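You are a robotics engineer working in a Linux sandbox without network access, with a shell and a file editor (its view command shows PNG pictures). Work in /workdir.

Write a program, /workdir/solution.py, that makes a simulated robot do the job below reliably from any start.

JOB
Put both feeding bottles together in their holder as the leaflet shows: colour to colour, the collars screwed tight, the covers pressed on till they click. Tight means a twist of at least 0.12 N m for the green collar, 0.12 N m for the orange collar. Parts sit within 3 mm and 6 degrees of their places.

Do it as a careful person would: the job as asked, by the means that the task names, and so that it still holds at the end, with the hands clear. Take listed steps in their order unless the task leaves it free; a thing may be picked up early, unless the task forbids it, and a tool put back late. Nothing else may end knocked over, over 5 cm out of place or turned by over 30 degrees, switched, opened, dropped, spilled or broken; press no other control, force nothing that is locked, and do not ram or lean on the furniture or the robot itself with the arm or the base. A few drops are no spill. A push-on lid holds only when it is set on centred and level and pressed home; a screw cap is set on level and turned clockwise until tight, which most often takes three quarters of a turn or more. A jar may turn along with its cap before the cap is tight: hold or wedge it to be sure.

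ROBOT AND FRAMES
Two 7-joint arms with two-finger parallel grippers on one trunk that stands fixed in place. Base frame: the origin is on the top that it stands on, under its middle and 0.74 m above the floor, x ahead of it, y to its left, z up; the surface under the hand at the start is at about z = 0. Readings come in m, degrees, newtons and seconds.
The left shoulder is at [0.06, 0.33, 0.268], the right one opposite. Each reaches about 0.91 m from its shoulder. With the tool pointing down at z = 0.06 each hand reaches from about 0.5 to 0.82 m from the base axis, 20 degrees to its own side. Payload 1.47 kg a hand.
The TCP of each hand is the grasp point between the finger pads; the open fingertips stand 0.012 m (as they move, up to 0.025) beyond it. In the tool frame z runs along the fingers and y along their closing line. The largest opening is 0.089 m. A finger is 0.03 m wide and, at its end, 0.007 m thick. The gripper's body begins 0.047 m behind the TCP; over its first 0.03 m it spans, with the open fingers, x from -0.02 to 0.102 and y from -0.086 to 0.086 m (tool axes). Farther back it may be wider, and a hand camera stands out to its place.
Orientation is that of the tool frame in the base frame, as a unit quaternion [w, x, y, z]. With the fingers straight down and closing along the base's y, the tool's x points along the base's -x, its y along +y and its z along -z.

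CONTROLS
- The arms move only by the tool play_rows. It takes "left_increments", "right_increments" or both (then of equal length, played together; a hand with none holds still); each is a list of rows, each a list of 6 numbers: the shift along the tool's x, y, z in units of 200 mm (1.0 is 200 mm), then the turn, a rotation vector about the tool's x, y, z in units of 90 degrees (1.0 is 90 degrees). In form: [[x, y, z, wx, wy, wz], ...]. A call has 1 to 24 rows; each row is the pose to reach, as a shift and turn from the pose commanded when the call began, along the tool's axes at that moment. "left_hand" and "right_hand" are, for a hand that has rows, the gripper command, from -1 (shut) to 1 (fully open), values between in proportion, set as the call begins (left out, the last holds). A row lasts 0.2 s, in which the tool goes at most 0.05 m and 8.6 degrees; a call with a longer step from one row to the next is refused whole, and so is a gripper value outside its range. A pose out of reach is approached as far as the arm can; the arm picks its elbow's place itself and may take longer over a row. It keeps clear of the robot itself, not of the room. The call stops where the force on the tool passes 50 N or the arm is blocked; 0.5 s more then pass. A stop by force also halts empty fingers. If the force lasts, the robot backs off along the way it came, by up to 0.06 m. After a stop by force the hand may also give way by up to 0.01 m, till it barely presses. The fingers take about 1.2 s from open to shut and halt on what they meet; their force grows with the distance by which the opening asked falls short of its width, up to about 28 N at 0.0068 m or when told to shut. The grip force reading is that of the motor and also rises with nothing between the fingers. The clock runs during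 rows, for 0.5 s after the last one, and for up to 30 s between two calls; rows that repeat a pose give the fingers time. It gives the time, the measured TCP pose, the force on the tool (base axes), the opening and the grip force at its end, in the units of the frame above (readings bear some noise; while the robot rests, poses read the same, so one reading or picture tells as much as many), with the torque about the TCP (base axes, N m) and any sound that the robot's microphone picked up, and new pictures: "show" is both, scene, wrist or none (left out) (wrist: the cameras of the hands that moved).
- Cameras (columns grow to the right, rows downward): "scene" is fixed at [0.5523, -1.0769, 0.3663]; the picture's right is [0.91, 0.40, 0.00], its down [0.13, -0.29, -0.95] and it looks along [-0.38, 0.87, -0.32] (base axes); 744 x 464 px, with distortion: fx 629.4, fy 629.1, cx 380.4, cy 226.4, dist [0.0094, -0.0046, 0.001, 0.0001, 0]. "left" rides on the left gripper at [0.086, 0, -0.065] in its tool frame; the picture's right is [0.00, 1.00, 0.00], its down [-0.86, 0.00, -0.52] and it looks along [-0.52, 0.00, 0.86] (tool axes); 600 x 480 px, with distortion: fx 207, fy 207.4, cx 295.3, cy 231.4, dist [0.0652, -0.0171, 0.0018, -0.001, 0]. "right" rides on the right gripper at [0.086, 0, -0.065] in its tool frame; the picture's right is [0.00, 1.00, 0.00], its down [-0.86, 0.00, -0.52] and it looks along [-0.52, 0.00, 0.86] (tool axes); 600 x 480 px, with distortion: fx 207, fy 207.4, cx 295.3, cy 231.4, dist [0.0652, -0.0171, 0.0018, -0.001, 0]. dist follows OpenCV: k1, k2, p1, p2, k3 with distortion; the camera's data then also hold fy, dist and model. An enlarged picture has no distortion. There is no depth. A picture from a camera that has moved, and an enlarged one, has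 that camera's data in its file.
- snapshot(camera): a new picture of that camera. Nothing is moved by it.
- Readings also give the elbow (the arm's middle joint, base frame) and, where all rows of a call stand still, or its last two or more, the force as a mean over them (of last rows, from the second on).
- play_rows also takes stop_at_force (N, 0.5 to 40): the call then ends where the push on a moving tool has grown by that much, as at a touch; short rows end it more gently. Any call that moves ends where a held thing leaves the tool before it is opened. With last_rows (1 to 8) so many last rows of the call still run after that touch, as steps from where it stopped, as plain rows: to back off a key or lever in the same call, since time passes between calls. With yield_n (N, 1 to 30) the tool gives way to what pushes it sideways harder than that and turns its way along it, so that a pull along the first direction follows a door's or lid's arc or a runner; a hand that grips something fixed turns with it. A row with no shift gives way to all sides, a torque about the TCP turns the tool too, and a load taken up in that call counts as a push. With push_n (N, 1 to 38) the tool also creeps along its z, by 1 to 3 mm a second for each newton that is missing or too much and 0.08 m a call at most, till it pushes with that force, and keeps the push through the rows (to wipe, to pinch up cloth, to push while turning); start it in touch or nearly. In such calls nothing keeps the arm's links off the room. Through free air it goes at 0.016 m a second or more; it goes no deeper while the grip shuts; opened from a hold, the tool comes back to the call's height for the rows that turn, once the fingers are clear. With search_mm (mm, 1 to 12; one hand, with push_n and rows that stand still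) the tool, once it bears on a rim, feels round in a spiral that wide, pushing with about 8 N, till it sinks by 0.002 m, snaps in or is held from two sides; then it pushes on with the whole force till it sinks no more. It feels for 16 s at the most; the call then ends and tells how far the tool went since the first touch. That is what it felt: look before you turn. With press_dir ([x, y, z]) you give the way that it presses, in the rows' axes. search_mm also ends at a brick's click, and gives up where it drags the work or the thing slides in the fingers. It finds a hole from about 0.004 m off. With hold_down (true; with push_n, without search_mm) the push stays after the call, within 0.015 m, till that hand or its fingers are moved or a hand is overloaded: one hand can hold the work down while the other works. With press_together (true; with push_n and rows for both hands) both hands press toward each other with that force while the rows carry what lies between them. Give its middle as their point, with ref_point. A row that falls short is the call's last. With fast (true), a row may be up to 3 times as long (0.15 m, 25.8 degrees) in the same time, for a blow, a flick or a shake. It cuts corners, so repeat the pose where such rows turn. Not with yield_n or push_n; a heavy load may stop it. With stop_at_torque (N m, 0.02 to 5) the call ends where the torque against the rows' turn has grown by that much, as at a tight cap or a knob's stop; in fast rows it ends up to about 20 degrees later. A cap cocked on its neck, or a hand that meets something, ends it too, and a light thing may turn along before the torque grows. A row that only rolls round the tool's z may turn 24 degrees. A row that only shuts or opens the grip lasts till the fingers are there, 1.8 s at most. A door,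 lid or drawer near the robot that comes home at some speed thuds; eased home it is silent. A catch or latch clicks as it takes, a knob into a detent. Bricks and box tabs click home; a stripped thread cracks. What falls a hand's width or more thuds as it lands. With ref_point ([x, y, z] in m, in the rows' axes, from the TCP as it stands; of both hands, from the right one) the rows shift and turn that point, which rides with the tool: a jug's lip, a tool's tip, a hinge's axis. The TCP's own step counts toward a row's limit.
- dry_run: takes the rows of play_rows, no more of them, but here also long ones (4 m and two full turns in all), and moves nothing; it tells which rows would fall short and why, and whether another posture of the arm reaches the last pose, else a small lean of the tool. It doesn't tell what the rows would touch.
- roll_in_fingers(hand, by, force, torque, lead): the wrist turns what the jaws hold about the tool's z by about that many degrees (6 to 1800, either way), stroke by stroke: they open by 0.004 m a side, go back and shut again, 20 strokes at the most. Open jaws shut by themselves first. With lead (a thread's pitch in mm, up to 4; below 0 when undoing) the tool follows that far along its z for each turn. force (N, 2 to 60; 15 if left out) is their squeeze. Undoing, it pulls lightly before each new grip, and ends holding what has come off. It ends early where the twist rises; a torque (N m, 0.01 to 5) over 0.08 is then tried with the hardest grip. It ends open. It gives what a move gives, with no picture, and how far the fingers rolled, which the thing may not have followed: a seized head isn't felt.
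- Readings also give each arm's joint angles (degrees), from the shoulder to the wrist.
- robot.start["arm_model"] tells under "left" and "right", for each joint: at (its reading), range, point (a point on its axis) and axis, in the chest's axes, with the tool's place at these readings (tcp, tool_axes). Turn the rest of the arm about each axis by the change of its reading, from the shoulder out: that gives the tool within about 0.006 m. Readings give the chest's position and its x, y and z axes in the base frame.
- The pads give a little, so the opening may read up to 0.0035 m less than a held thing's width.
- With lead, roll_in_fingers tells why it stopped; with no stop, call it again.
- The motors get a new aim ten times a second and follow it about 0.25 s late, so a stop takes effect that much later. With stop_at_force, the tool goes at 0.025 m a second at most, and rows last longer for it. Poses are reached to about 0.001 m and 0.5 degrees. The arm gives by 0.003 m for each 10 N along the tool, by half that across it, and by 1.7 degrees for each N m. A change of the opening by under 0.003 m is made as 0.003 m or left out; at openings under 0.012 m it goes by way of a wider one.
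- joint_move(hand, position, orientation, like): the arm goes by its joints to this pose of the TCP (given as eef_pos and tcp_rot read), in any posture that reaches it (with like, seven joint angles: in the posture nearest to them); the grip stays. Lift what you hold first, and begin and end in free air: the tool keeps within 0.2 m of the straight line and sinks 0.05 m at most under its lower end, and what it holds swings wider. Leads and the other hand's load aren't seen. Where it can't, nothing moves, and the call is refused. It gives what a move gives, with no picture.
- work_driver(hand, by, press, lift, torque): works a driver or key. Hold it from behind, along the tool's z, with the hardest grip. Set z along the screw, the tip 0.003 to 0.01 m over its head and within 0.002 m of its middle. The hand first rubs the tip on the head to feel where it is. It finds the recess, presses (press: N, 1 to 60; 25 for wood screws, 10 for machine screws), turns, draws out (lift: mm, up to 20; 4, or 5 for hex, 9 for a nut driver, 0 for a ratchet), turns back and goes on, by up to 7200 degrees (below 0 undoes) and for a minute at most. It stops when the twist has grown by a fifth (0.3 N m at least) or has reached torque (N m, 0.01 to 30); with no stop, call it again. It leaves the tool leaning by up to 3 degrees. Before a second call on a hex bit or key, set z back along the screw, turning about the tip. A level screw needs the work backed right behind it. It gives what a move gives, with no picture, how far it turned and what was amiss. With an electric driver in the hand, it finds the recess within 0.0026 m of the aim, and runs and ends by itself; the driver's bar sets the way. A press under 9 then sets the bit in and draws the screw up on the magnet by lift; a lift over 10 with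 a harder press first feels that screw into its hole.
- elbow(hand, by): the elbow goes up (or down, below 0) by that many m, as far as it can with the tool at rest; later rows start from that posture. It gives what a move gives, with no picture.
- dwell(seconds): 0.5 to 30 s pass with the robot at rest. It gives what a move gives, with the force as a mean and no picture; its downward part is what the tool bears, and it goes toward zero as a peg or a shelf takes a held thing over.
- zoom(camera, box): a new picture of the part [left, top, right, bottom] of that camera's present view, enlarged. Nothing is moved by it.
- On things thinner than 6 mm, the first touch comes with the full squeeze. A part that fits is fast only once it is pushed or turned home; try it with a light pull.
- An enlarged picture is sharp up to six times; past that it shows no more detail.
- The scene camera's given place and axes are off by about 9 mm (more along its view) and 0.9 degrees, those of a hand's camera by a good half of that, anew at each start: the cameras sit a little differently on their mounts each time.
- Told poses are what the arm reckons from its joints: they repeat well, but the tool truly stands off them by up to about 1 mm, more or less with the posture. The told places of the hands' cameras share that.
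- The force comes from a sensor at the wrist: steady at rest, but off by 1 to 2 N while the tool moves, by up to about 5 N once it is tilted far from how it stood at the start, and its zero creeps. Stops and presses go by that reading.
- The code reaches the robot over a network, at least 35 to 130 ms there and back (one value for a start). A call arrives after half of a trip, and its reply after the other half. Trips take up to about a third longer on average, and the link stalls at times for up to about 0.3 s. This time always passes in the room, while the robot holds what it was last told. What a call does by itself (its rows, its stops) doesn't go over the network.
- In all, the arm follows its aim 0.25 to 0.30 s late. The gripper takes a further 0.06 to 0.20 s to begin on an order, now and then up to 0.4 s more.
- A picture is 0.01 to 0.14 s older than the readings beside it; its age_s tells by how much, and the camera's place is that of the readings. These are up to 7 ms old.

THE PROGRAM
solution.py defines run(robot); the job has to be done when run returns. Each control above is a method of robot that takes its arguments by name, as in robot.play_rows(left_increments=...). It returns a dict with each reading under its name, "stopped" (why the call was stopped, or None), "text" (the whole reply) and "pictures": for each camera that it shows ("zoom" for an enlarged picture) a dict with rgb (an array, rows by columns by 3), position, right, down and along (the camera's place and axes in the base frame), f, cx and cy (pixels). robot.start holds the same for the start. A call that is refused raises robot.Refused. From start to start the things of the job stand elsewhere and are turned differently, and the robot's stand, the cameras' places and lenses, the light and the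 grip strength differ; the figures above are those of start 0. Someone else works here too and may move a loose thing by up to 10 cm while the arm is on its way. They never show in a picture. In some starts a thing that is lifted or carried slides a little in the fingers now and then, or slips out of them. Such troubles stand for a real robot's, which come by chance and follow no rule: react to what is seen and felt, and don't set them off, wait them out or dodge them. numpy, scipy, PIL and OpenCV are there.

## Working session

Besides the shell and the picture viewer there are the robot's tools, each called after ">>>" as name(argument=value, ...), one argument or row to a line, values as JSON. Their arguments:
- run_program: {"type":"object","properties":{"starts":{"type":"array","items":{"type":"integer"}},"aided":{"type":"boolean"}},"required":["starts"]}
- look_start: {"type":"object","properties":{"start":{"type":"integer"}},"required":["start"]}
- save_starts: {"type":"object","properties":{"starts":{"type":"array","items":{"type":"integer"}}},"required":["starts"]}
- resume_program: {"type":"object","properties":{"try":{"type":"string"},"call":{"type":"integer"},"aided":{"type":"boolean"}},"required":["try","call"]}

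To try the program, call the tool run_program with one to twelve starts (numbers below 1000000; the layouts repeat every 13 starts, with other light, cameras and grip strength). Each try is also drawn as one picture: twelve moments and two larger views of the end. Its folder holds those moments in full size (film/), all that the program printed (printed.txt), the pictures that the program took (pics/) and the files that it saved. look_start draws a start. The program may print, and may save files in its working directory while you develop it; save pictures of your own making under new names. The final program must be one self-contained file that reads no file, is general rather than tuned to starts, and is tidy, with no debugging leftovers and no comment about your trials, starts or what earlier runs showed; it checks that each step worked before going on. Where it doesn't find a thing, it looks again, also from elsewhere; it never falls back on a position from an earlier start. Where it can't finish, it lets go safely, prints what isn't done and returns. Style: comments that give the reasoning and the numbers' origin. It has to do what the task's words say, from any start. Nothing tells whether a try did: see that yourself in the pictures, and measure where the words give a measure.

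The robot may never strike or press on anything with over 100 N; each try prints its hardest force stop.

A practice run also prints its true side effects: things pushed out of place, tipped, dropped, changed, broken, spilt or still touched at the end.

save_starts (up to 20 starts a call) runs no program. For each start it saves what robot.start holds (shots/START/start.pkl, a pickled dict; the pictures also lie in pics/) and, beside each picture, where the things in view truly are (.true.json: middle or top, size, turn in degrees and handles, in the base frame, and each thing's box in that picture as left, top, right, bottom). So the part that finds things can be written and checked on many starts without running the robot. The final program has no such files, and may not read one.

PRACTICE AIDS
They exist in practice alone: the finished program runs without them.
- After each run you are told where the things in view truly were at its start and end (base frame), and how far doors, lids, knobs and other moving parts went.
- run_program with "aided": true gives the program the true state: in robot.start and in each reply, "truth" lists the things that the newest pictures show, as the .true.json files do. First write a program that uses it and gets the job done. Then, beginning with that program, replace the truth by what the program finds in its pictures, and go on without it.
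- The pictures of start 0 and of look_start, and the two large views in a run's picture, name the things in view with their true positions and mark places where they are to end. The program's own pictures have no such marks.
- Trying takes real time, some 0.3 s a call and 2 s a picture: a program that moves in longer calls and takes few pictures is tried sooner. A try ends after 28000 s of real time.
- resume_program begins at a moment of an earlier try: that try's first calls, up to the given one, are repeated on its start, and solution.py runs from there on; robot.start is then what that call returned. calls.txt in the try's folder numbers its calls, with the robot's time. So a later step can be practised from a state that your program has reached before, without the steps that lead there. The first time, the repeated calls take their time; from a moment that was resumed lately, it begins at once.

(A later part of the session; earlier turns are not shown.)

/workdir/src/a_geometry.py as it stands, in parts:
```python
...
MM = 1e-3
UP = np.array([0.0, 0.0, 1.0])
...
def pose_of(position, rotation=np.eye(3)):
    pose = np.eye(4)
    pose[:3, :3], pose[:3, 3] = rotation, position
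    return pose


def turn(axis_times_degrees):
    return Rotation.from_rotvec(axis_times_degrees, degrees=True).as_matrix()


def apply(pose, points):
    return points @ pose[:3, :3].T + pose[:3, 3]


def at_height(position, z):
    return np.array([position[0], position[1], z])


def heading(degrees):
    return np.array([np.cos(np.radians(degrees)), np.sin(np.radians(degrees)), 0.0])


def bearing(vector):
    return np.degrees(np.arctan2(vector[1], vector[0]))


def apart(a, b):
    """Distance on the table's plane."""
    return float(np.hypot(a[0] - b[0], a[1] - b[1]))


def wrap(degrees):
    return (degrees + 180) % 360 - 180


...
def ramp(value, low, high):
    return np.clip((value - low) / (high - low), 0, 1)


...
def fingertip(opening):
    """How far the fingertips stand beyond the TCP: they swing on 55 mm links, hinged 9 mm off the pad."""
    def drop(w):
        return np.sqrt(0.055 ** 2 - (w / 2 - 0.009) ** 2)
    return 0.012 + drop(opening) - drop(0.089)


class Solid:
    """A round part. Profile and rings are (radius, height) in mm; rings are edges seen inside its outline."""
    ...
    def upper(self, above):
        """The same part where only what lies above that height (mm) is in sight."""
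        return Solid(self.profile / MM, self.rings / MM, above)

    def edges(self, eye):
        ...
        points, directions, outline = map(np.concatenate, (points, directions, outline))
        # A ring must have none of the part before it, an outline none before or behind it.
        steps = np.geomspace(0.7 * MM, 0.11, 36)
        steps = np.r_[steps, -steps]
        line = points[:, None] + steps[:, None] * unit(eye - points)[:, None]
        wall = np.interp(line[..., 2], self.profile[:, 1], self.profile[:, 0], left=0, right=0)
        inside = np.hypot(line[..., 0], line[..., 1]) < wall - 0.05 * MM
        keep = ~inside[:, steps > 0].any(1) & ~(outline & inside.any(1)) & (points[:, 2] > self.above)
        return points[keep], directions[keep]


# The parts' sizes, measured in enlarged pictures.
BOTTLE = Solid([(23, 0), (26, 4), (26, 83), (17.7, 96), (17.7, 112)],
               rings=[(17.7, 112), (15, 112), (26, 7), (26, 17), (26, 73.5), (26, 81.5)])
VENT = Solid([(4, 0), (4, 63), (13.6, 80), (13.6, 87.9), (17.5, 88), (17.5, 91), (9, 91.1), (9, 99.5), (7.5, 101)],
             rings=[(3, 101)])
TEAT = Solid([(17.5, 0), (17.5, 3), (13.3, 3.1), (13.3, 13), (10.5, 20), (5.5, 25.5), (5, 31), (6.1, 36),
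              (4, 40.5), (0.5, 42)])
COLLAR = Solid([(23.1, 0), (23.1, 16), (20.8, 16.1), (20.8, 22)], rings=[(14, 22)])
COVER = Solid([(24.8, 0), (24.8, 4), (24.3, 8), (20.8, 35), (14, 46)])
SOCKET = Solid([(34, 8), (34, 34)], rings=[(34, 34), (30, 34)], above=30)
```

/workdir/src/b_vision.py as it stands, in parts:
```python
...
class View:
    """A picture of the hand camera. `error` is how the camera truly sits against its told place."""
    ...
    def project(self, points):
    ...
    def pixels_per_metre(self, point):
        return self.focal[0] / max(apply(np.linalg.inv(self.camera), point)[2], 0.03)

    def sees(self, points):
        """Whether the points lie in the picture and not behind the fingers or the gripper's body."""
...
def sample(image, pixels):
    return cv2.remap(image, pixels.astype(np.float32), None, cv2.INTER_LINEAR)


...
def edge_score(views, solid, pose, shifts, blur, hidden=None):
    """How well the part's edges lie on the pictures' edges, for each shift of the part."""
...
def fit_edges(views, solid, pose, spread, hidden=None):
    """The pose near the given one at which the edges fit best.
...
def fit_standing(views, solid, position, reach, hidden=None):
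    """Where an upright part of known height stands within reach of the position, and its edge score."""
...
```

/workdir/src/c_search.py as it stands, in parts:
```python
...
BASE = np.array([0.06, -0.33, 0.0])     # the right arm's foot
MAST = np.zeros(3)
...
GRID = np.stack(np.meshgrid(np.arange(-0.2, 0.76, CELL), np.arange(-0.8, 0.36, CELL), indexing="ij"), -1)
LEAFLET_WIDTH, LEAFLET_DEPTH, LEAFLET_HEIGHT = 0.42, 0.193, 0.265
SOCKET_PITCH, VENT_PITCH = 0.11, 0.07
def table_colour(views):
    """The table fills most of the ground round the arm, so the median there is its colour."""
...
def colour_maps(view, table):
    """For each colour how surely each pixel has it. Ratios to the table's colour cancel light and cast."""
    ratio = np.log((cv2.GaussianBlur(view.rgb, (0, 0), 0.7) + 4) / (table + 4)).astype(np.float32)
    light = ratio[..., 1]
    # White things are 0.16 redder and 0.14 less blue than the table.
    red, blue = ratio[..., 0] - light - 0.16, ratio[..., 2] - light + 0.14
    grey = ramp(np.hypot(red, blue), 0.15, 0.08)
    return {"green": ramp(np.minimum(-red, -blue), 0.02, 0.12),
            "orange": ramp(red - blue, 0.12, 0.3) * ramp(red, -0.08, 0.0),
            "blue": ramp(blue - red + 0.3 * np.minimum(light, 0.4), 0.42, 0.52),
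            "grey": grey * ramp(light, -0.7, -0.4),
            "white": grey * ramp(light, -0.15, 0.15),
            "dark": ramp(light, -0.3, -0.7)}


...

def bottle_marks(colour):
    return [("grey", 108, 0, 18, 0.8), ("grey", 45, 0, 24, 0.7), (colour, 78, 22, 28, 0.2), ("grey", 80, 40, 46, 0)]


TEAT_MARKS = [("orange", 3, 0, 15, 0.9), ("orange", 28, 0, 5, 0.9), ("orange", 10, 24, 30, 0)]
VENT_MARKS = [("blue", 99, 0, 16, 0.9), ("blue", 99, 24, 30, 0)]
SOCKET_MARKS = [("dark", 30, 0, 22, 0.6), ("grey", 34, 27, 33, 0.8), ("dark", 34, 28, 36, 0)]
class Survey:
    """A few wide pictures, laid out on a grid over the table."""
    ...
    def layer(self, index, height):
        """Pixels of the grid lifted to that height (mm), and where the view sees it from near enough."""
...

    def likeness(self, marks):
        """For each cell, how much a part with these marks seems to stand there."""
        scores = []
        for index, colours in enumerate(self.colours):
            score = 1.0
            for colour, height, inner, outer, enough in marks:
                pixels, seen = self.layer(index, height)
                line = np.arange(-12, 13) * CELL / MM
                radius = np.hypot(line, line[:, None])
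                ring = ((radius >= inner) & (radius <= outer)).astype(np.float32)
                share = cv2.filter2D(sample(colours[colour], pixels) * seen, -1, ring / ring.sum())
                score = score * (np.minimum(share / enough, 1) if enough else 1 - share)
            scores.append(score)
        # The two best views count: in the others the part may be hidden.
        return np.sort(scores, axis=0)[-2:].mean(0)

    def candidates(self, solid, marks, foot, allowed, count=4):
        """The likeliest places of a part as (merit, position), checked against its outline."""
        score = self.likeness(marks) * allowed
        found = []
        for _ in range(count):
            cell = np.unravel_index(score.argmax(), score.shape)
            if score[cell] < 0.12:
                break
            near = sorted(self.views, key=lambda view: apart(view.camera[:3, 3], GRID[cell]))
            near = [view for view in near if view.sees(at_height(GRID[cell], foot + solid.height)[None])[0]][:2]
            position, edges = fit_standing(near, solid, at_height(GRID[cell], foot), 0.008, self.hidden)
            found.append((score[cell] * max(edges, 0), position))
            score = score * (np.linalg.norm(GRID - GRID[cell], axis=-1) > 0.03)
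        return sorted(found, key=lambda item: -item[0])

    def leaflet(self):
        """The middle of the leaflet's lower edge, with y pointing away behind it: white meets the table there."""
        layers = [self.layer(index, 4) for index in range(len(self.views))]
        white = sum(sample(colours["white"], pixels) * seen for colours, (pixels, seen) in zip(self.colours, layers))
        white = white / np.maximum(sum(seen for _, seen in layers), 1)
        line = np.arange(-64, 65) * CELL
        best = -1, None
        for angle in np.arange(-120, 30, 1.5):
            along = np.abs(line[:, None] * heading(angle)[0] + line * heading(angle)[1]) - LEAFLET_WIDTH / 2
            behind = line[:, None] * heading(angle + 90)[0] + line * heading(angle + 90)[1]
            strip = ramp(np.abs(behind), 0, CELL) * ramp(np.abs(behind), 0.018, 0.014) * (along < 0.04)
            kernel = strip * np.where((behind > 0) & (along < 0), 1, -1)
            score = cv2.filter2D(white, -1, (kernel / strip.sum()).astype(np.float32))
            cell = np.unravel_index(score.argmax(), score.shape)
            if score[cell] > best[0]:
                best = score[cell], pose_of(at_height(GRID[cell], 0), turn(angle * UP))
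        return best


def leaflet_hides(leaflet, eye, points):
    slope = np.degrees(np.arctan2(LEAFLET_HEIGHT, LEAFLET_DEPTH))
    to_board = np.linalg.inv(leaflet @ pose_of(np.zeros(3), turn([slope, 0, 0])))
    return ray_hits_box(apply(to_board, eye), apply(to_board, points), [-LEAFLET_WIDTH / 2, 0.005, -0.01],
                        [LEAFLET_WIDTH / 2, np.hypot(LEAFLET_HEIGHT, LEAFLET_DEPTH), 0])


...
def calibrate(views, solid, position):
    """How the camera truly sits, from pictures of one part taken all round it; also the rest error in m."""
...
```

View /workdir/out/m1.png

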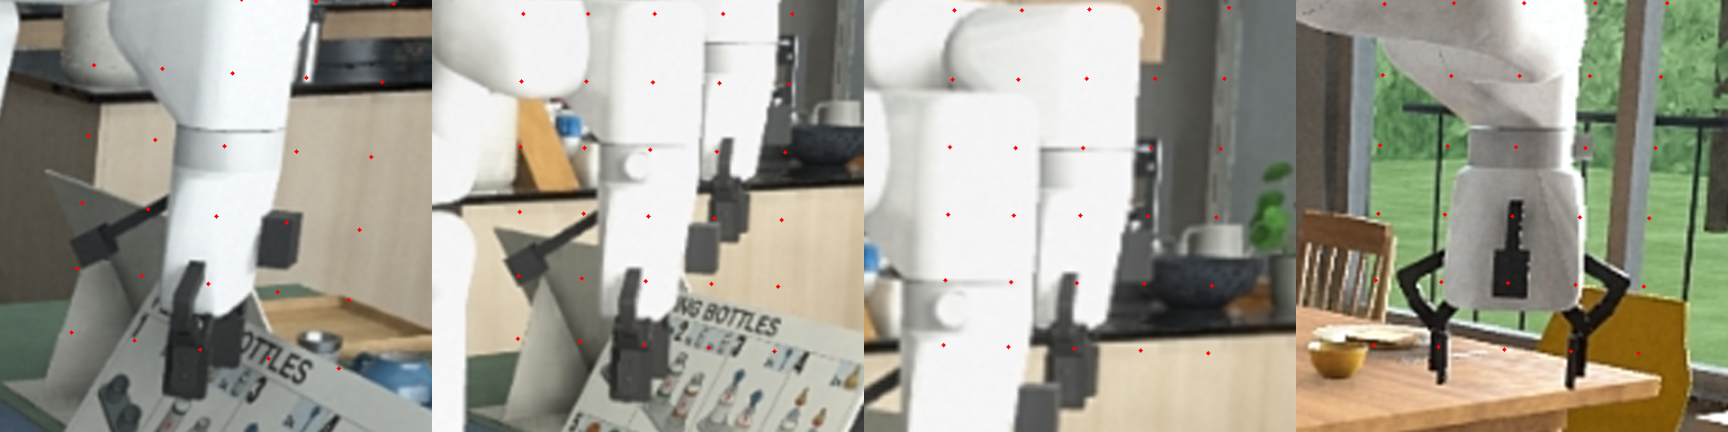

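```bash
cd /workdir; df -h . | tail -1; head -8 runs/015_start40/calls.txt | cut -c1-150; python3 - <<'E'
import re
s=open('src/a_geometry.py').read()
s=s.replace('''        return points[keep], directions[keep]
''','''        return points[keep], directions[keep]

    def hides(self, eye, points):
        """Whether the part stands between the eye and the points, all in the part's frame."""
        heights = np.linspace(0, self.height, int(self.height / (3 * MM)))
        way = points - eye
        share = (heights - eye[2]) / np.where(np.abs(way[:, 2:]) < 1e-9, 1e-9, way[:, 2:])
        off = np.hypot(eye[0] + share * way[:, :1], eye[1] + share * way[:, 1:2])
        wall = np.interp(heights, self.profile[:, 1], self.profile[:, 0]) + 1.5 * MM
        return ((off < wall) & (share > 0) & (share < 1)).any(1)
''')
s=s.replace("SOCKET = Solid([(34, 8), (34, 34)], rings=[(34, 34), (30, 34)], above=30)","SOCKET = Solid([(32.5, 0), (32.5, 34)], rings=[(32.5, 34), (28.5, 34)], above=30)")
s=s.replace("rings=[(3, 101)])","rings=[(3, 101), (7.5, 101)], above=60)")
open('src/a_geometry.py','w').write(s)
s=open('src/c_search.py').read()
s=s.replace('''def bottle_marks(colour):
    return [("grey", 108, 0, 18, 0.8), ("grey", 45, 0, 24, 0.7), (colour, 78, 22, 28, 0.2), ("grey", 80, 40, 46, 0)]


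''','''BOTTLE_MARKS = [("grey", 108, 0, 18, 0.8), ("grey", 45, 0, 24, 0.7), ("grey", 80, 40, 46, 0)]
''')
s=s.replace('VENT_MARKS = [("blue", 99, 0, 16, 0.9), ("blue", 99, 24, 30, 0)]','VENT_MARKS = [("blue", 91, 0, 16, 0.9), ("blue", 91, 24, 30, 0)]')
s=s.replace("def likeness(self, marks):","def likeness(self, marks, foot):").replace("self.layer(index, height)\n                line","self.layer(index, round(height + foot / MM))\n                line").replace("self.likeness(marks)","self.likeness(marks, foot)")
s=s.replace('''    grey = ramp(np.hypot(red, blue), 0.15, 0.08)
''','''    burnt_out = ramp(view.rgb.min(-1), 225, 245)
    grey = np.maximum(ramp(np.hypot(red, blue), 0.15, 0.08), burnt_out)
''')
s=s.replace('''    def leaflet(self):''','''    def greenness(self, position):
        """How much more green than orange shows on the two bands of a bottle that stands there."""
        bands = position + np.array([0.026 * heading(a) + z * UP for a in range(0, 360, 15) for z in (0.012, 0.0775)])
        return sum(sample(colours["green"] - colours["orange"], view.project(bands)[None])[0][view.sees(bands)].sum()
                   for view, colours in zip(self.views, self.colours))

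    def leaflet(self):''')
open('src/c_search.py','w').write(s)
E
cat > src/d_arm.py <<'E'


# ---------------------------------------------------------------- the arm

OPEN = 0.089
DOWN = np.diag([1.0, -1.0, -1.0])       # fingers down, the camera's side toward x


class Trouble(Exception):
    """A step did not work out; it may be tried again."""


def hand_at(position, yaw, hold):
    """The tool's pose when a frame in which it has the pose `hold` stands upright at that position."""
    return pose_of(position, turn(yaw * UP)) @ hold


def raised(pose, by):
    return pose_of(by * UP) @ pose


def difference(a, b):
    """The shift and the rotation vector (degrees) from pose a to pose b, along a's axes."""
    step = np.linalg.inv(a) @ b
    return step[:3, 3], Rotation.from_matrix(step[:3, :3]).as_rotvec(degrees=True)


def in_steps(start, poses, length, swing):
    """The straight way through the poses, cut into steps of at most that length and swing."""
    steps = []
    for pose in poses:
        shift, rotation = difference(start, pose)
        count = int(max(np.linalg.norm(shift) / length, np.linalg.norm(rotation) / swing)) + 1
        steps += [start @ pose_of(shift * i / count, turn(rotation * i / count)) for i in range(1, count + 1)]
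        start = pose
    return steps


def arc(start, goal):
    """Poses on a way round the arm's foot, the wrist turning the way that keeps its last joint in range."""
    def polar(pose):
        out, yaw = pose[:3, 3] - BASE, bearing(pose[:3, 0])
        values = [np.hypot(out[0], out[1]), wrap(bearing(out) - 45) + 45, out[2], wrap(yaw - bearing(out))]
        return np.r_[values, Rotation.from_matrix(turn(-yaw * UP) @ pose[:3, :3] @ DOWN).as_rotvec(degrees=True)]

    a, b = polar(start), polar(goal)
    swing = abs(b[1] - a[1]) + abs(b[3] - a[3])
    poses = []
    for share in np.linspace(0, 1, min(int(swing / 15) + 2, 14))[1:]:
        radius, side, z, twist, *lean = a + share * (b - a)
        # Nearer than 0.2 m to its foot the arm cannot turn the hand freely, so the way bulges outward.
        radius += max(0.2 - radius, 0) * min(3 * share, 3 - 3 * share, 1) * min(swing / 60, 1)
        poses.append(pose_of(BASE + radius * heading(side) + z * UP, turn((side + twist) * UP) @ turn(lean) @ DOWN))
    return poses


class Arm:
    """The right arm, which does all the work, and its camera."""

    def __init__(self, robot):
        self.robot, self.state = robot, robot.start
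        self.lens = robot.start["pictures"]["right"]
        self.camera_error = np.eye(4)

    def call(self, control, **arguments):
        try:
            reply = getattr(self.robot, control)(**arguments)
        except self.robot.Refused as refusal:
            raise Trouble(f"{control} was refused: {refusal}") from None
        if "right_eef_pos" in reply:
            self.state = reply
        return reply

    def pose(self, hand="right"):
        w, x, y, z = self.state[hand + "_tcp_rot"]
        return pose_of(self.state[hand + "_eef_pos"], Rotation.from_quat([x, y, z, w]).as_matrix())

    @property
    def opening(self):
        return self.state["right_width"]

    def rows(self, poses, hand="right"):
        steps = (difference(self.pose(hand), pose) for pose in poses)
        return [np.r_[shift / 0.2, rotation / 90].tolist() for shift, rotation in steps]

    def reaches(self, poses):
        try:
            return "fall short" not in self.call("dry_run", right_increments=self.rows(poses))["text"]
        except Trouble:
            return False

    def play(self, poses, length=0.045, swing=8.0, **options):
        """Moves through the poses until something stops the arm; returns the last reply."""
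        steps = in_steps(self.pose(), poses, length, swing)
        if options.get("fast"):
            steps.append(steps[-1])
        while True:
            reply = self.call("play_rows", right_increments=self.rows(steps[:22]), **options)
            steps = steps[22:]
            if reply["stopped"] or not steps:
                return reply
            steps = in_steps(self.pose(), steps[:1], length, swing) + steps[1:]

    def move(self, poses, opening=None, **options):
        """A move through free air, which has to arrive."""
        if opening is not None:
            options["right_hand"] = 2 * opening / OPEN - 1
        if options.get("fast"):
            options.update(length=0.07, swing=16.0)
        reply = self.play(poses, **options)
        shift, rotation = difference(self.pose(), poses[-1])
        if reply["stopped"] or np.linalg.norm(shift) > 0.004 or np.linalg.norm(rotation) > 2.5:
            raise Trouble(f"the arm did not arrive ({reply['stopped'] or 'out of reach'})")

    def grip(self, opening):
        return self.call("play_rows", right_increments=[[0] * 6], right_hand=2 * opening / OPEN - 1)

    def look(self):
        return View(self.call("snapshot", camera="right")["pictures"]["right"], self.camera_error, self.opening)

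    def look_closely(self, point, size):
        """An enlarged picture that shows a ball of that diameter round the point."""
        camera = self.pose() @ MOUNT
        wide = View(dict(self.lens, position=camera[:3, 3], right=camera[:3, 0], down=camera[:3, 1],
                         along=camera[:3, 2]), self.camera_error, self.opening)
        whole = np.array(wide.rgb.shape[1::-1])
        half = whole / 2 * np.clip(size * wide.pixels_per_metre(point) / whole[1], 1 / 6, 1)
        middle = np.clip(wide.project(point), half, whole - half)
        reply = self.call("zoom", camera="right", box=[int(v) for v in np.r_[middle - half, middle + half]])
        return View(reply["pictures"]["zoom"], self.camera_error, self.opening)


def hand_points(opening):
    """Points on the hand's skin in the tool frame, from the data sheet and from side views of it."""
    pad, tip = opening / 2, fingertip(opening)
    finger = [(pad, tip), (pad + 0.007, tip), (pad + 0.011, tip - 0.015), (pad + 0.015, tip - 0.03),
              (pad + 0.024, tip - 0.045), (pad + 0.042, tip - 0.06), (pad + 0.042, tip - 0.085)]
    points = [(x, side * y, z) for y, z in finger for x in (-0.015, 0, 0.015) for side in (-1, 1)]
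    slices = [(-0.022, 0.022, 0.05, -0.047), (-0.032, 0.032, 0.052, -0.08),         # body
              (-0.04, 0.04, 0.052, -0.12), (-0.045, 0.045, 0.045, -0.17), (-0.06, 0.06, 0.06, -0.23),
              (0.07, 0.102, 0.018, -0.047), (0.04, 0.102, 0.018, -0.08),            # camera and its stick
              (-0.065, -0.035, 0.02, -0.07), (-0.065, -0.035, 0.02, -0.12)]         # box at the back
    for back, front, half, z in slices:
        points += [(x, y, z) for x in np.linspace(back, front, 4) for y in np.linspace(-half, half, int(half / 0.008) + 1)]
    return np.array(points)
E
cat > src/e_room.py <<'E'


# ---------------------------------------------------------------- the things and the room they take

class Kind:
    """What all parts of one kind share.

    foot: its height where it waits. seat: its height in the finished bottle. tips: the fingertips' height on it.
    width: the opening read when it is held. squeeze: the opening asked for.
    """

    def __init__(self, name, solid, marks, foot=0, seat=0, tips=0, width=0, squeeze=0):
        self.name, self.solid, self.marks = name, solid, marks
        self.foot, self.seat, self.tips, self.width, self.squeeze = np.array([foot, seat, tips, width, squeeze]) * MM

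    def hold(self, lean):
        """The tool's pose in the part's frame. When it leans, the fingertips' low corner keeps their height."""
        sine = np.sin(np.radians(lean))
        tips = pose_of([-0.018 * sine, 0, self.tips + 0.015 * sine], turn([0, lean, 0]) @ DOWN)
        return tips @ pose_of([0, 0, -fingertip(self.width)])


# Seats add up from the socket's floor (8 mm): bottle 112, vent flange 3, and the collar's and cover's overlaps.
SOCKETS = Kind("socket", SOCKET, lambda colour: SOCKET_MARKS)
BOTTLES = Kind("bottle", BOTTLE, lambda colour: BOTTLE_MARKS, seat=8, tips=56, width=50.5)
VENTS = Kind("vent tube", VENT, lambda colour: VENT_MARKS, foot=8, seat=32, tips=92.7, width=17)
TEATS = Kind("teat", TEAT, lambda colour: TEAT_MARKS, seat=123, tips=4.5, width=24, squeeze=23)
COLLARS = Kind("collar", COLLAR, collar_marks, seat=115, tips=3, width=45.5)
COVERS = Kind("cover", COVER, cover_marks, seat=128, tips=3, width=46, squeeze=45)
STEPS = (BOTTLES, VENTS, TEATS, COLLARS, COVERS)
COLOURS = ("green", "orange")
COLLAR_TIGHT, COVER_HOME = 0.110, 0.126


class Part:
    def __init__(self, kind, colour):
        self.kind, self.colour, self.solid = kind, colour, kind.solid
        self.pose = None        # unknown, or in the hand
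        self.placed = kind is SOCKETS

    def __str__(self):
        return f"{self.kind.name} of the {self.colour} bottle" if self.kind in (SOCKETS, VENTS, TEATS) \
            else f"{self.colour} {self.kind.name}"

    @property
    def position(self):
        return self.pose[:3, 3]

    @property
    def visible_solid(self):
        """Socket and bottle hide the lower end of what stands in them."""
        covered = {BOTTLES: 30, VENTS: 87}
        return self.solid.upper(covered[self.kind]) if self.placed and self.kind in covered else self.solid


class Room:
    """Where everything stands, as far as it is known."""

    def __init__(self):
        self.parts = {(kind, colour): Part(kind, colour) for kind in (SOCKETS, *STEPS) for colour in COLOURS}
        self.leaflet = None
        self.pegs = []          # of the drying stand

    def standing(self, but=()):
        return [part for part in self.parts.values() if part.pose is not None and part not in but]

    def stack(self, colour):
        """The socket of that colour's bottle and what is on it, from the bottom up."""
        return [part for part in self.parts.values() if part.colour == colour and part.placed]

    def move_stack(self, colour, position):
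        for part in self.stack(colour):
            part.pose = pose_of(at_height(position, 0 if part.pose is None else part.position[2]))

    def clearance(self, points, but=()):
        """How near the points come to any thing (a lower bound)."""
        posts = [(*part.position[:2], part.solid.radius, part.position[2] + part.solid.height)
                 for part in self.standing(but)]
        posts += [(*peg[:2], 0.008, 0.044) for peg in self.pegs] + [(*peg[:2], 0.04, 0.008) for peg in self.pegs]
        posts += [(*part.position[:2], 0.047, 0.008) for part in self.standing() if part.kind is SOCKETS]
        posts = np.array(posts + [(*BASE[:2], 0.05, 0.2)])
        points = points.reshape(-1, 3)
        off = np.hypot(points[:, :1] - posts[:, 0], points[:, 1:2] - posts[:, 1]) - posts[:, 2]
        nearest = np.maximum(off, points[:, 2:] - posts[:, 3]).min()
        if self.leaflet is not None:
            # The leaflet's place is known to about 10 mm across its edge and 20 mm along it.
            x, y, z = apply(np.linalg.inv(self.leaflet), points).T
            before = (LEAFLET_DEPTH * z - LEAFLET_HEIGHT * y) / np.hypot(LEAFLET_DEPTH, LEAFLET_HEIGHT)
            sides = [np.abs(x) - LEAFLET_WIDTH / 2 - 0.02, before - 0.008, y - LEAFLET_DEPTH - 0.02, z - LEAFLET_HEIGHT]
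            nearest = min(nearest, np.max(sides, axis=0).min())
        return nearest

    def hides(self, eye, points, but=()):
        hidden = np.zeros(len(points), bool)
        for part in self.standing(but):
            to_part = np.linalg.inv(part.pose)
            hidden |= part.solid.hides(apply(to_part, eye), apply(to_part, points))
        return hidden | leaflet_hides(self.leaflet, eye, points)
E
cat > src/f_job.py <<'E'


# ---------------------------------------------------------------- the job

HOVER = 0.15                            # TCP height at which the fingertips pass over a standing bottle
LEANS = (0, 5, 10, 15, 20, 26, 32)      # close to its own foot the arm reaches only with the hand leaning outward
# Where the camera looks the table over from: distance and direction from the arm's foot, height.
LOOKOUTS = ((0.38, -25, 0.30), (0.30, 15, 0.30), (0.28, 55, 0.30), (0.22, 90, 0.24), (0.20, 130, 0.22))
SEEN = 0.25                             # edge score of a part that is really there; clutter scores about 0.1


def lookout(radius, side, z):
    return hand_at(BASE + radius * heading(side) + z * UP, side, pose_of(np.zeros(3), DOWN))


class Job:
    def __init__(self, robot):
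        self.arm, self.room = Arm(robot), Room()
        self.table = None       # its colour
        self.held = None        # the part in the hand
        self.hold = None        # the tool's pose in that part's frame
        self.done = []

    # ------------------------------------------------------------ getting about

    def swept(self, poses, opening, load=None):
        """Points of the hand, and of the part it carries as (solid, hold), at these poses."""
        points = hand_points(opening)
        if load is not None:
            solid, hold = load
            skin = np.array([r * heading(a) + z * UP for r, z in solid.profile for a in range(0, 360, 45)])
            points = np.r_[points, apply(np.linalg.inv(hold), skin)]
        return np.array([apply(pose, points) for pose in poses])

    def route(self, goal):
        """The lowest way to the goal that passes well over everything, or None."""
        start = self.arm.pose()
        load = (self.held.solid, self.hold) if self.held else None
        for z in np.arange(max(min(start[2, 3], goal[2, 3]), HOVER), 0.5, 0.025):
            up, over = raised(start, max(z - start[2, 3], 0)), raised(goal, max(z - goal[2, 3], 0))
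            across = arc(up, over)
            points = self.swept(in_steps(up, across, 0.015, 8), self.arm.opening, load)
            if self.room.clearance(points) > 0.015:
                return [up] * bool(z > start[2, 3]) + across + [goal] * bool(z > goal[2, 3])
        return None

    def travel(self, goal, opening=None):
        way = self.route(goal)
        if way is None:
            raise Trouble("no free way for the arm")
        self.arm.move(way, opening, fast=self.held is None)

    def choose_yaw(self, position, hold, rise, opening, but, margin=0.005):
        """The best way to turn the hand for working straight down onto a place, or None.

        The hand must keep off the other things, the camera must see the place, and the arm must reach.
        """
        side, options = bearing(position - BASE), []
        for twist in range(-150, 151, 15):
            pose = hand_at(position, side + twist, hold)
            poses = [raised(pose, z) for z in np.linspace(0, rise, int(rise / 0.015) + 2)]
            free = self.room.clearance(self.swept(poses, opening), but)
            if free >= margin:
                sights = np.array([position + 0.02 * heading(a) + 0.02 * UP for a in range(0, 360, 45)])
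                blind = np.mean([self.room.hides((p @ MOUNT)[:3, 3], sights, but) for p in (poses[0], poses[-1])])
                swing = abs(wrap(side + twist - bearing(self.arm.pose()[:3, 0])))
                cost = abs(twist) / 100 + swing / 400 + max(margin + 0.015 - free, 0) / 0.005 + 4 * blind
                options.append((cost, side + twist, poses))
        for _, yaw, poses in sorted(options, key=lambda option: option[0])[:9]:
            way = self.route(poses[-1])
            # A little more reach toward the foot is asked for, to leave room for corrections.
            nearer = pose_of(-0.005 * heading(side)) @ poses[0]
            if way is not None and self.arm.reaches(way + [poses[0], nearer]):
                return yaw
        return None

    def go_home(self):
        """Up, and by the joints into the plain elbow-up posture from which everything is reached best."""
        pose = self.arm.pose()
        self.arm.play([raised(pose, max(0.36 - pose[2, 3], 0))])
        home = lookout(0.36, -25, 0.36)
        x, y, z, w = Rotation.from_matrix(home[:3, :3]).as_quat()
        self.arm.call("joint_move", hand="right", position=home[:3, 3].tolist(), orientation=[w, x, y, z],
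                      like=[-25, -20, 0, 120, 0, 80, 0])

    def park_left_arm(self):
        """Up over the leaflet and off to its own side."""
        start = self.arm.pose("left")
        way = [raised(start, 0.42 - start[2, 3]), pose_of([0.33, 0.25, 0.42], start[:3, :3])]
        self.arm.call("play_rows", left_increments=self.arm.rows(in_steps(start, way, 0.048, 8)[:24], "left"))

    # ------------------------------------------------------------ looking

    def look_round(self):
        views = []
        for place in LOOKOUTS:
            self.travel(lookout(*place), None if self.held else OPEN)
            views.append(self.arm.look())
        return views

    def find_all(self, views):
        """Finds everything that is not in the hand; returns what it could not find."""
        room = self.room
        self.table = table_colour(views)
        room.leaflet = Survey(views, self.table).leaflet()[1]
        survey = Survey(views, self.table, lambda eye, points: leaflet_hides(room.leaflet, eye, points))
        allowed = (np.linalg.norm(GRID - BASE[:2], axis=-1) > 0.075) & (np.linalg.norm(GRID - MAST[:2], axis=-1) > 0.07)
        missing = []

        def search(part, foot):
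            found = survey.candidates(part.visible_solid, part.kind.marks(part.colour), foot, allowed, 5)
            return [item for item in found if item[0] > 0.08]

        def claim(position, radius):
            allowed[np.linalg.norm(GRID - position[:2], axis=-1) < radius + 0.012] = False

        # The holder is found by what is on top of its two sockets. Green is on the left, facing the leaflet.
        tops = [room.stack(colour)[-1] for colour in COLOURS]
        found = [search(top, 0 if top.pose is None else top.position[2]) for top in tops]
        pairs = [(a[0] + b[0], a[1], b[1]) for a in found[0] for b in found[1]
                 if abs(apart(a[1], b[1]) - SOCKET_PITCH) < 0.012 and (b[1] - a[1]) @ room.leaflet[:3, 0] > 0]
        if pairs:
            for colour, position in zip(COLOURS, max(pairs, key=lambda pair: pair[0])[1:]):
                room.move_stack(colour, position)
                claim(position, 0.035)
        else:
            missing += tops
        # The most telling looks come first, so that their places are not offered to the others.
        for kind in (COLLARS, VENTS, BOTTLES, COVERS, TEATS):
            loose = [part for part in (room.parts[kind, colour] for colour in COLOURS)
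                     if not part.placed and part is not self.held]
            for part in loose:
                found = search(part, kind.foot)
                part.pose = pose_of(found[0][1]) if found else None
                if found:
                    claim(part.position, part.solid.radius)
                else:
                    missing.append(part)
            if len(loose) == 2 and all(part.pose is not None for part in loose) and kind in (BOTTLES, VENTS, TEATS):
                # Bottles are told apart by their bands; of two like parts each goes to the socket on its side.
                greenness = survey.greenness if kind is BOTTLES else lambda place: -place @ room.leaflet[:3, 0]
                if greenness(loose[0].position) < greenness(loose[1].position):
                    loose[0].pose, loose[1].pose = loose[1].pose, loose[0].pose
                if kind is VENTS:
                    room.pegs = [part.position for part in loose]
        return missing

    def survey(self):
        views = self.look_round()
        missing = self.find_all(views)
        if missing:
            raise Trouble("not found: " + ", ".join(map(str, missing)))
        return views

    def calibrate_camera(self):
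        """Looks at one collar from all round and from near and far: only one camera place explains it all."""
        collar = self.room.parts[COLLARS, "orange"]
        side, views = bearing(collar.position - BASE), []
        for twist, offset in ((110, (-0.05, 0.06, 0.22)), (110, (0, 0, 0.08)), (0, (-0.04, -0.06, 0.15)),
                              (0, (0, 0, 0.07)), (-110, (0, 0, 0.08)), (-110, (0.02, 0.03, 0.22))):
            for more, higher in ((m, h) for h in (0, 0.07) for m in (0, 25, -25, 45, -45)):
                pose = raised(hand_at(collar.position, side + twist + more, pose_of(offset, DOWN)), higher)
                sights = collar.position + np.array([0.03 * heading(a) for a in range(0, 360, 45)])
                column = [raised(pose, z) for z in (0, 0.03, 0.06, 0.09)]
                if (self.room.clearance(self.swept(column, OPEN), [collar]) > 0.02
                        and not self.room.hides((pose @ MOUNT)[:3, 3], sights, [collar]).any()):
                    way = self.route(pose)
                    if way is not None and self.arm.reaches(way):
                        self.arm.move(way, fast=True)
                        views.append(self.arm.look_closely(collar.position + 0.011 * UP, 0.1))
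                        break
        error, rest = calibrate(views, COLLAR, collar.position) if len(views) >= 4 else (None, np.inf)
        if rest > 0.6 * MM:
            raise Trouble("the camera could not be calibrated")
        self.arm.camera_error = error

    def hider(self, but):
        """A test for what the things in the room and the part in the hand hide from the camera."""
        def hidden(eye, points):
            result = self.room.hides(eye, points, but)
            if self.held is not None and self.held not in but:
                to_part = self.hold @ np.linalg.inv(self.arm.pose())
                result |= self.held.solid.hides(apply(to_part, eye), apply(to_part, points))
            return result
        return hidden

    def measure(self, part, reach=0.012):
        """Looks closely at a standing part and corrects its place. Returns the picture."""
        solid = part.visible_solid
        low = max(solid.above, 0)
        view = self.arm.look_closely(part.position + (low + solid.height) / 2 * UP,
                                     max(2 * solid.radius, solid.height - low) + 2 * reach + 0.015)
        but = self.room.stack(part.colour) if part.placed else [part]
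        position, score = fit_standing([view], solid, part.position, reach, self.hider(but))
        if score < SEEN:
            raise Trouble(f"the {part} is not where it was")
        if part.placed:
            self.room.move_stack(part.colour, position)
        else:
            part.pose = pose_of(position)
        return view

    def look_in_hand(self):
        solid = self.held.solid
        middle = apply(self.arm.pose() @ np.linalg.inv(self.hold), (max(solid.above, 0) + solid.height) / 2 * UP)
        return self.arm.look_closely(middle, max(2 * solid.radius, solid.height - max(solid.above, 0)) + 0.03)

    def fit_in_hand(self, view, pose):
        """The held part's pose in the tool frame, and its edge score. It can only slide and swing along the pads."""
        solid = self.held.solid
        pivot = pose_of((self.held.kind.tips + 0.008) * UP)
        line = np.arange(-0.012, 0.0121, 0.001)
        shifts = np.array([(x, 0, z) for x in line for z in line]) @ pose[:3, :3].T
        tries = []
        for swing in range(-18, 19, 6):
            swung = pose @ pivot @ pose_of(np.zeros(3), turn([0, swing, 0])) @ np.linalg.inv(pivot)
            scores = edge_score([view], solid, swung, shifts, 0.7 * MM) - 2 * np.linalg.norm(shifts, axis=1)
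            tries.append((scores.max() - abs(swing) / 500, pose_of(shifts[scores.argmax()]) @ swung))
        pose = fit_edges([view], solid, max(tries, key=lambda item: item[0])[1], [0.003, 0.001, 0.003, 1, 4, 0])
        return np.linalg.inv(view.tool) @ pose, edge_score([view], solid, pose, np.zeros((1, 3)), 0.4 * MM)[0]

    # ------------------------------------------------------------ picking and placing

    def seat_of(self, part):
        """Where the part is to go, and how far over that it waits to have a look at what is below."""
        below = [other for other in self.room.stack(part.colour) if other is not part]
        top = max(other.position[2] + other.solid.height for other in below)
        gap = {BOTTLES: 0.065, TEATS: 0.045}.get(part.kind, 0.03)
        return at_height(below[-1].position, part.kind.seat), top + gap - part.kind.seat

    def lower(self, pose, guarded, force):
        """Down to the pose, the last stretch slowly and ending at a touch. Returns how far it stayed above."""
        if self.arm.pose()[2, 3] > pose[2, 3] + guarded + 0.005:
            self.arm.move([raised(pose, guarded)], length=0.025)
        reply = self.arm.play([pose], length=0.005, stop_at_force=force)
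        if reply["stopped"] and "force" not in reply["stopped"] and "touch" not in reply["stopped"]:
            raise Trouble(reply["stopped"])
        return self.arm.pose()[2, 3] - pose[2, 3]

    def pick(self, part):
        kind, room = part.kind, self.room
        opening = min(2 * part.solid.radius + 0.022, OPEN) if kind is not VENTS else 0.04
        seat, wait = self.seat_of(part)
        # The part keeps its lean in the fingers, so the lean has to suit both ends of the way.
        for lean in LEANS:
            hold = kind.hold(lean)
            rise = max(HOVER - part.position[2] - hold[2, 3], part.solid.height - kind.tips + 0.03)
            yaw = self.choose_yaw(part.position, hold, rise, opening, [part])
            if yaw is not None and self.choose_yaw(seat, hold, wait, opening, room.stack(part.colour)) is not None:
                break
        else:
            raise Trouble(f"no way to take the {part}")
        self.travel(raised(hand_at(part.position, yaw, hold), rise), opening)
        self.measure(part)
        if self.lower(hand_at(part.position, yaw, hold), part.solid.height - kind.tips + 0.012, 6) > 0.002:
            raise Trouble(f"the fingers met something at the {part}")
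        self.measure(part, 0.008)
        self.arm.grip(kind.squeeze)
        if abs(self.arm.opening - kind.width) > 0.005:
            raise Trouble(f"the fingers missed the {part}")
        # Closing has centred the part between the pads; its height is still that of where it stands.
        self.held, self.hold = part, hold
        view = self.look_in_hand()
        standing = fit_edges([view], part.solid, hand_at(part.position, yaw, np.eye(4)), [0.003, 0.002, 0, 0, 0, 0])
        self.hold = np.linalg.inv(standing) @ view.tool
        self.first_look = self.fit_in_hand(view, standing)[0] @ self.hold
        part.pose = None
        self.arm.move([raised(self.arm.pose(), 0.07 if kind is VENTS else 0.03)], length=0.02)

    def check_hold(self):
        """Sees how the part sits in the fingers now, against the look at it before it was lifted."""
        view = self.look_in_hand()
        seen, score = self.fit_in_hand(view, view.tool @ np.linalg.inv(self.hold))
        if score < SEEN / 2:
            raise Trouble(f"the {self.held} is not in the fingers as it was")
        self.hold = np.linalg.inv(seen) @ self.first_look if False else self.first_look_inverse(seen)

    def put(self, part):
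        room = self.room
        below = room.stack(part.colour)
        opening = min(self.arm.opening + 0.016, OPEN)
        seat, wait = self.seat_of(part)
        yaw = self.choose_yaw(seat, self.hold, wait, opening, below)
        if yaw is None:
            raise Trouble(f"no way to set the {part} in place")
        self.travel(raised(hand_at(seat, yaw, self.hold), wait))
        self.check_hold()
        self.measure(below[-1])
        seat = at_height(below[-1].position, part.kind.seat)
        entry = wait - {BOTTLES: 0.06, VENTS: 0.09, TEATS: 0.04, COLLARS: 0.045, COVERS: 0.05}[part.kind]
        self.arm.move([raised(hand_at(seat, yaw, self.hold), wait - 0.01)])
        short = self.lower(hand_at(seat, yaw, self.hold), entry, 6)
        if short > 0.0025:
            raise Trouble(f"the {part} caught {short / MM:.0f} mm above its seat")
        self.arm.grip(opening)
        self.held, part.pose, part.placed = None, pose_of(seat), True
        self.arm.move([raised(self.arm.pose(), max(part.solid.height - part.kind.tips + 0.02, 0.04))], length=0.025)
        self.measure(part, 0.006)
E
python3 - <<'E'
s=open('/workdir/src/f_job.py').read()
s=s.replace("self.first_look = self.fit_in_hand(view, standing)[0] @ self.hold","self.misfit = self.hold @ self.fit_in_hand(view, standing)[0]")
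s=s.replace("self.hold = np.linalg.inv(seen) @ self.first_look if False else self.first_look_inverse(seen)","self.hold = self.misfit @ np.linalg.inv(seen)")
s=s.replace("        self.done = []\n","        self.misfit = None      # what the edge fit made of the part while it still stood, in the part's frame\n        self.done = []\n")
open('/workdir/src/f_job.py','w').write(s)
E
grep -n "stop" runs/006_start1/printed.txt | cut -c1-260 | head -8; grep -h -o "\[\"[^]]*stop[^]]*\]\|\['[^]]*stop[^]]*\]" runs/0{06,07,08,09,10,11}*/printed.txt | sort | uniq -c | head
```

```text
/dev/vda        252G  1.9G   80G   3% /
1 2.8 s play_rows
2 6.4 s joint_move
3 7.6 s play_rows
4 9.6 s play_rows
5 11.2 s play_rows
6 12.7 s play_rows
7 14.1 s play_rows
8 18.1 s play_rows
1:at orange feeding bottle: t=9.3 p=[ 0.4366 -0.4343  0.0779] yaw=-89.9 tilt=0.2 F=[-0.1, 0.2, 0.0] T=[-0.03, -0.02, 0.01] w=0.08 g=0.1 q=[-38.9, 0.5, 23.4, 144.5, -0.2, 35.2, 74.6] stop=None ["right joints allow a turn about the tool's z of: [100.0, -250.0]"]
2:grip orange feeding bottle: t=11.5 p=[ 0.4367 -0.4344  0.0781] yaw=-89.9 tilt=0.2 F=[0.0, 0.1, 0.2] T=[-0.01, 0.01, 0.01] w=0.0504 g=26.8 q=[-38.9, 0.5, 23.4, 144.5, -0.2, 35.2, 74.6] stop=None ["right joints allow a turn about the tool's z of: [100.0, -250.
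3:carried orange feeding bottle: t=15.3 p=[ 0.2917 -0.3365  0.2095] yaw=-90.4 tilt=0.1 F=[0.1, 0.1, -0.1] T=[-0.03, 0.02, 0.01] w=0.0504 g=27.0 q=[-27.2, -54.2, 21.2, 158.9, 17.8, 74.2, 71.0] stop=None ["right joints allow a turn about the tool's z of: [120.0,
4:over bottle: t=17.5 p=[ 0.2907 -0.3366  0.1211] yaw=-89.8 tilt=0.0 F=[0.0, 0.1, -0.2] T=[-0.02, 0.0, 0.0] w=0.0504 g=27.6 q=[-25.4, -47.3, 27.5, 170.4, 24.2, 55.9, 69.8] stop=None ["right joints allow a turn about the tool's z of: [120.0, -320.0]"]
5:put bottle: t=19.4 p=[ 0.2924 -0.3369  0.1085] yaw=-89.8 tilt=0.7 F=[1.0, -1.1, -0.1] T=[-0.08, -0.09, 0.01] w=0.0504 g=27.7 q=[-25.0, -45.2, 28.7, 171.7, 25.2, 52.0, 69.9] stop=stopped in row 6 (right hand): the force on the tool changed by as much as was a
6:open: t=20.9 p=[ 0.2912 -0.3365  0.1087] yaw=-89.8 tilt=0.3 F=[0.0, 0.1, 0.2] T=[-0.02, 0.0, 0.01] w=0.0744 g=0.1 q=[-25.3, -44.8, 28.6, 171.3, 25.0, 52.6, 69.9] stop=None ["right joints allow a turn about the tool's z of: [120.0, -310.0]"]
8:at vent tube: t=27.4 p=[ 0.4107 -0.261   0.1253] yaw=-90.5 tilt=0.1 F=[-0.1, 0.0, 0.2] T=[-0.01, 0.0, 0.0] w=0.0496 g=0.0 q=[-34.4, -17.5, 45.8, 148.1, 17.7, 45.6, 88.0] stop=None ["right joints allow a turn about the tool's z of: [120.0, -270.0]"]
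9:grip vent tube: t=29.1 p=[ 0.4107 -0.261   0.1253] yaw=-90.5 tilt=0.1 F=[0.0, 0.1, 0.2] T=[-0.01, 0.01, 0.0] w=0.0168 g=27.6 q=[-34.4, -17.5, 45.8, 148.1, 17.7, 45.6, 88.0] stop=None ["right joints allow a turn about the tool's z of: [120.0, -270.0]"]
      2 ["stopped in row 11 (right hand): the force on the tool changed by as much as was asked; the commanded pose now lies on the row's line, as far along as "]
      1 ["stopped in row 12 (right hand): the force on the tool changed by as much as was asked; the commanded pose now lies on the row's line, as far along as "]
      1 ["stopped in row 6 (right hand): the force on the tool changed by as much as was asked; the commanded pose now lies on the row's line, as far along as t"]
      1 ["stopped in row 7 (right hand): the force on the tool changed by as much as was asked; the commanded pose now lies on the row's line, as far along as t"]
      1 ['stopped in row 5 (right hand): the torque grew by the amount asked; the commanded pose is now the measured one']
      1 ['stopped', 'text', 'clock', 'chest position', 'chest axes', 'heard', 'truth', 'pictures']
      2 ['stopped', 'text', 'clock', 'chest position', 'chest axes', 'truth', 'pictures']
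```

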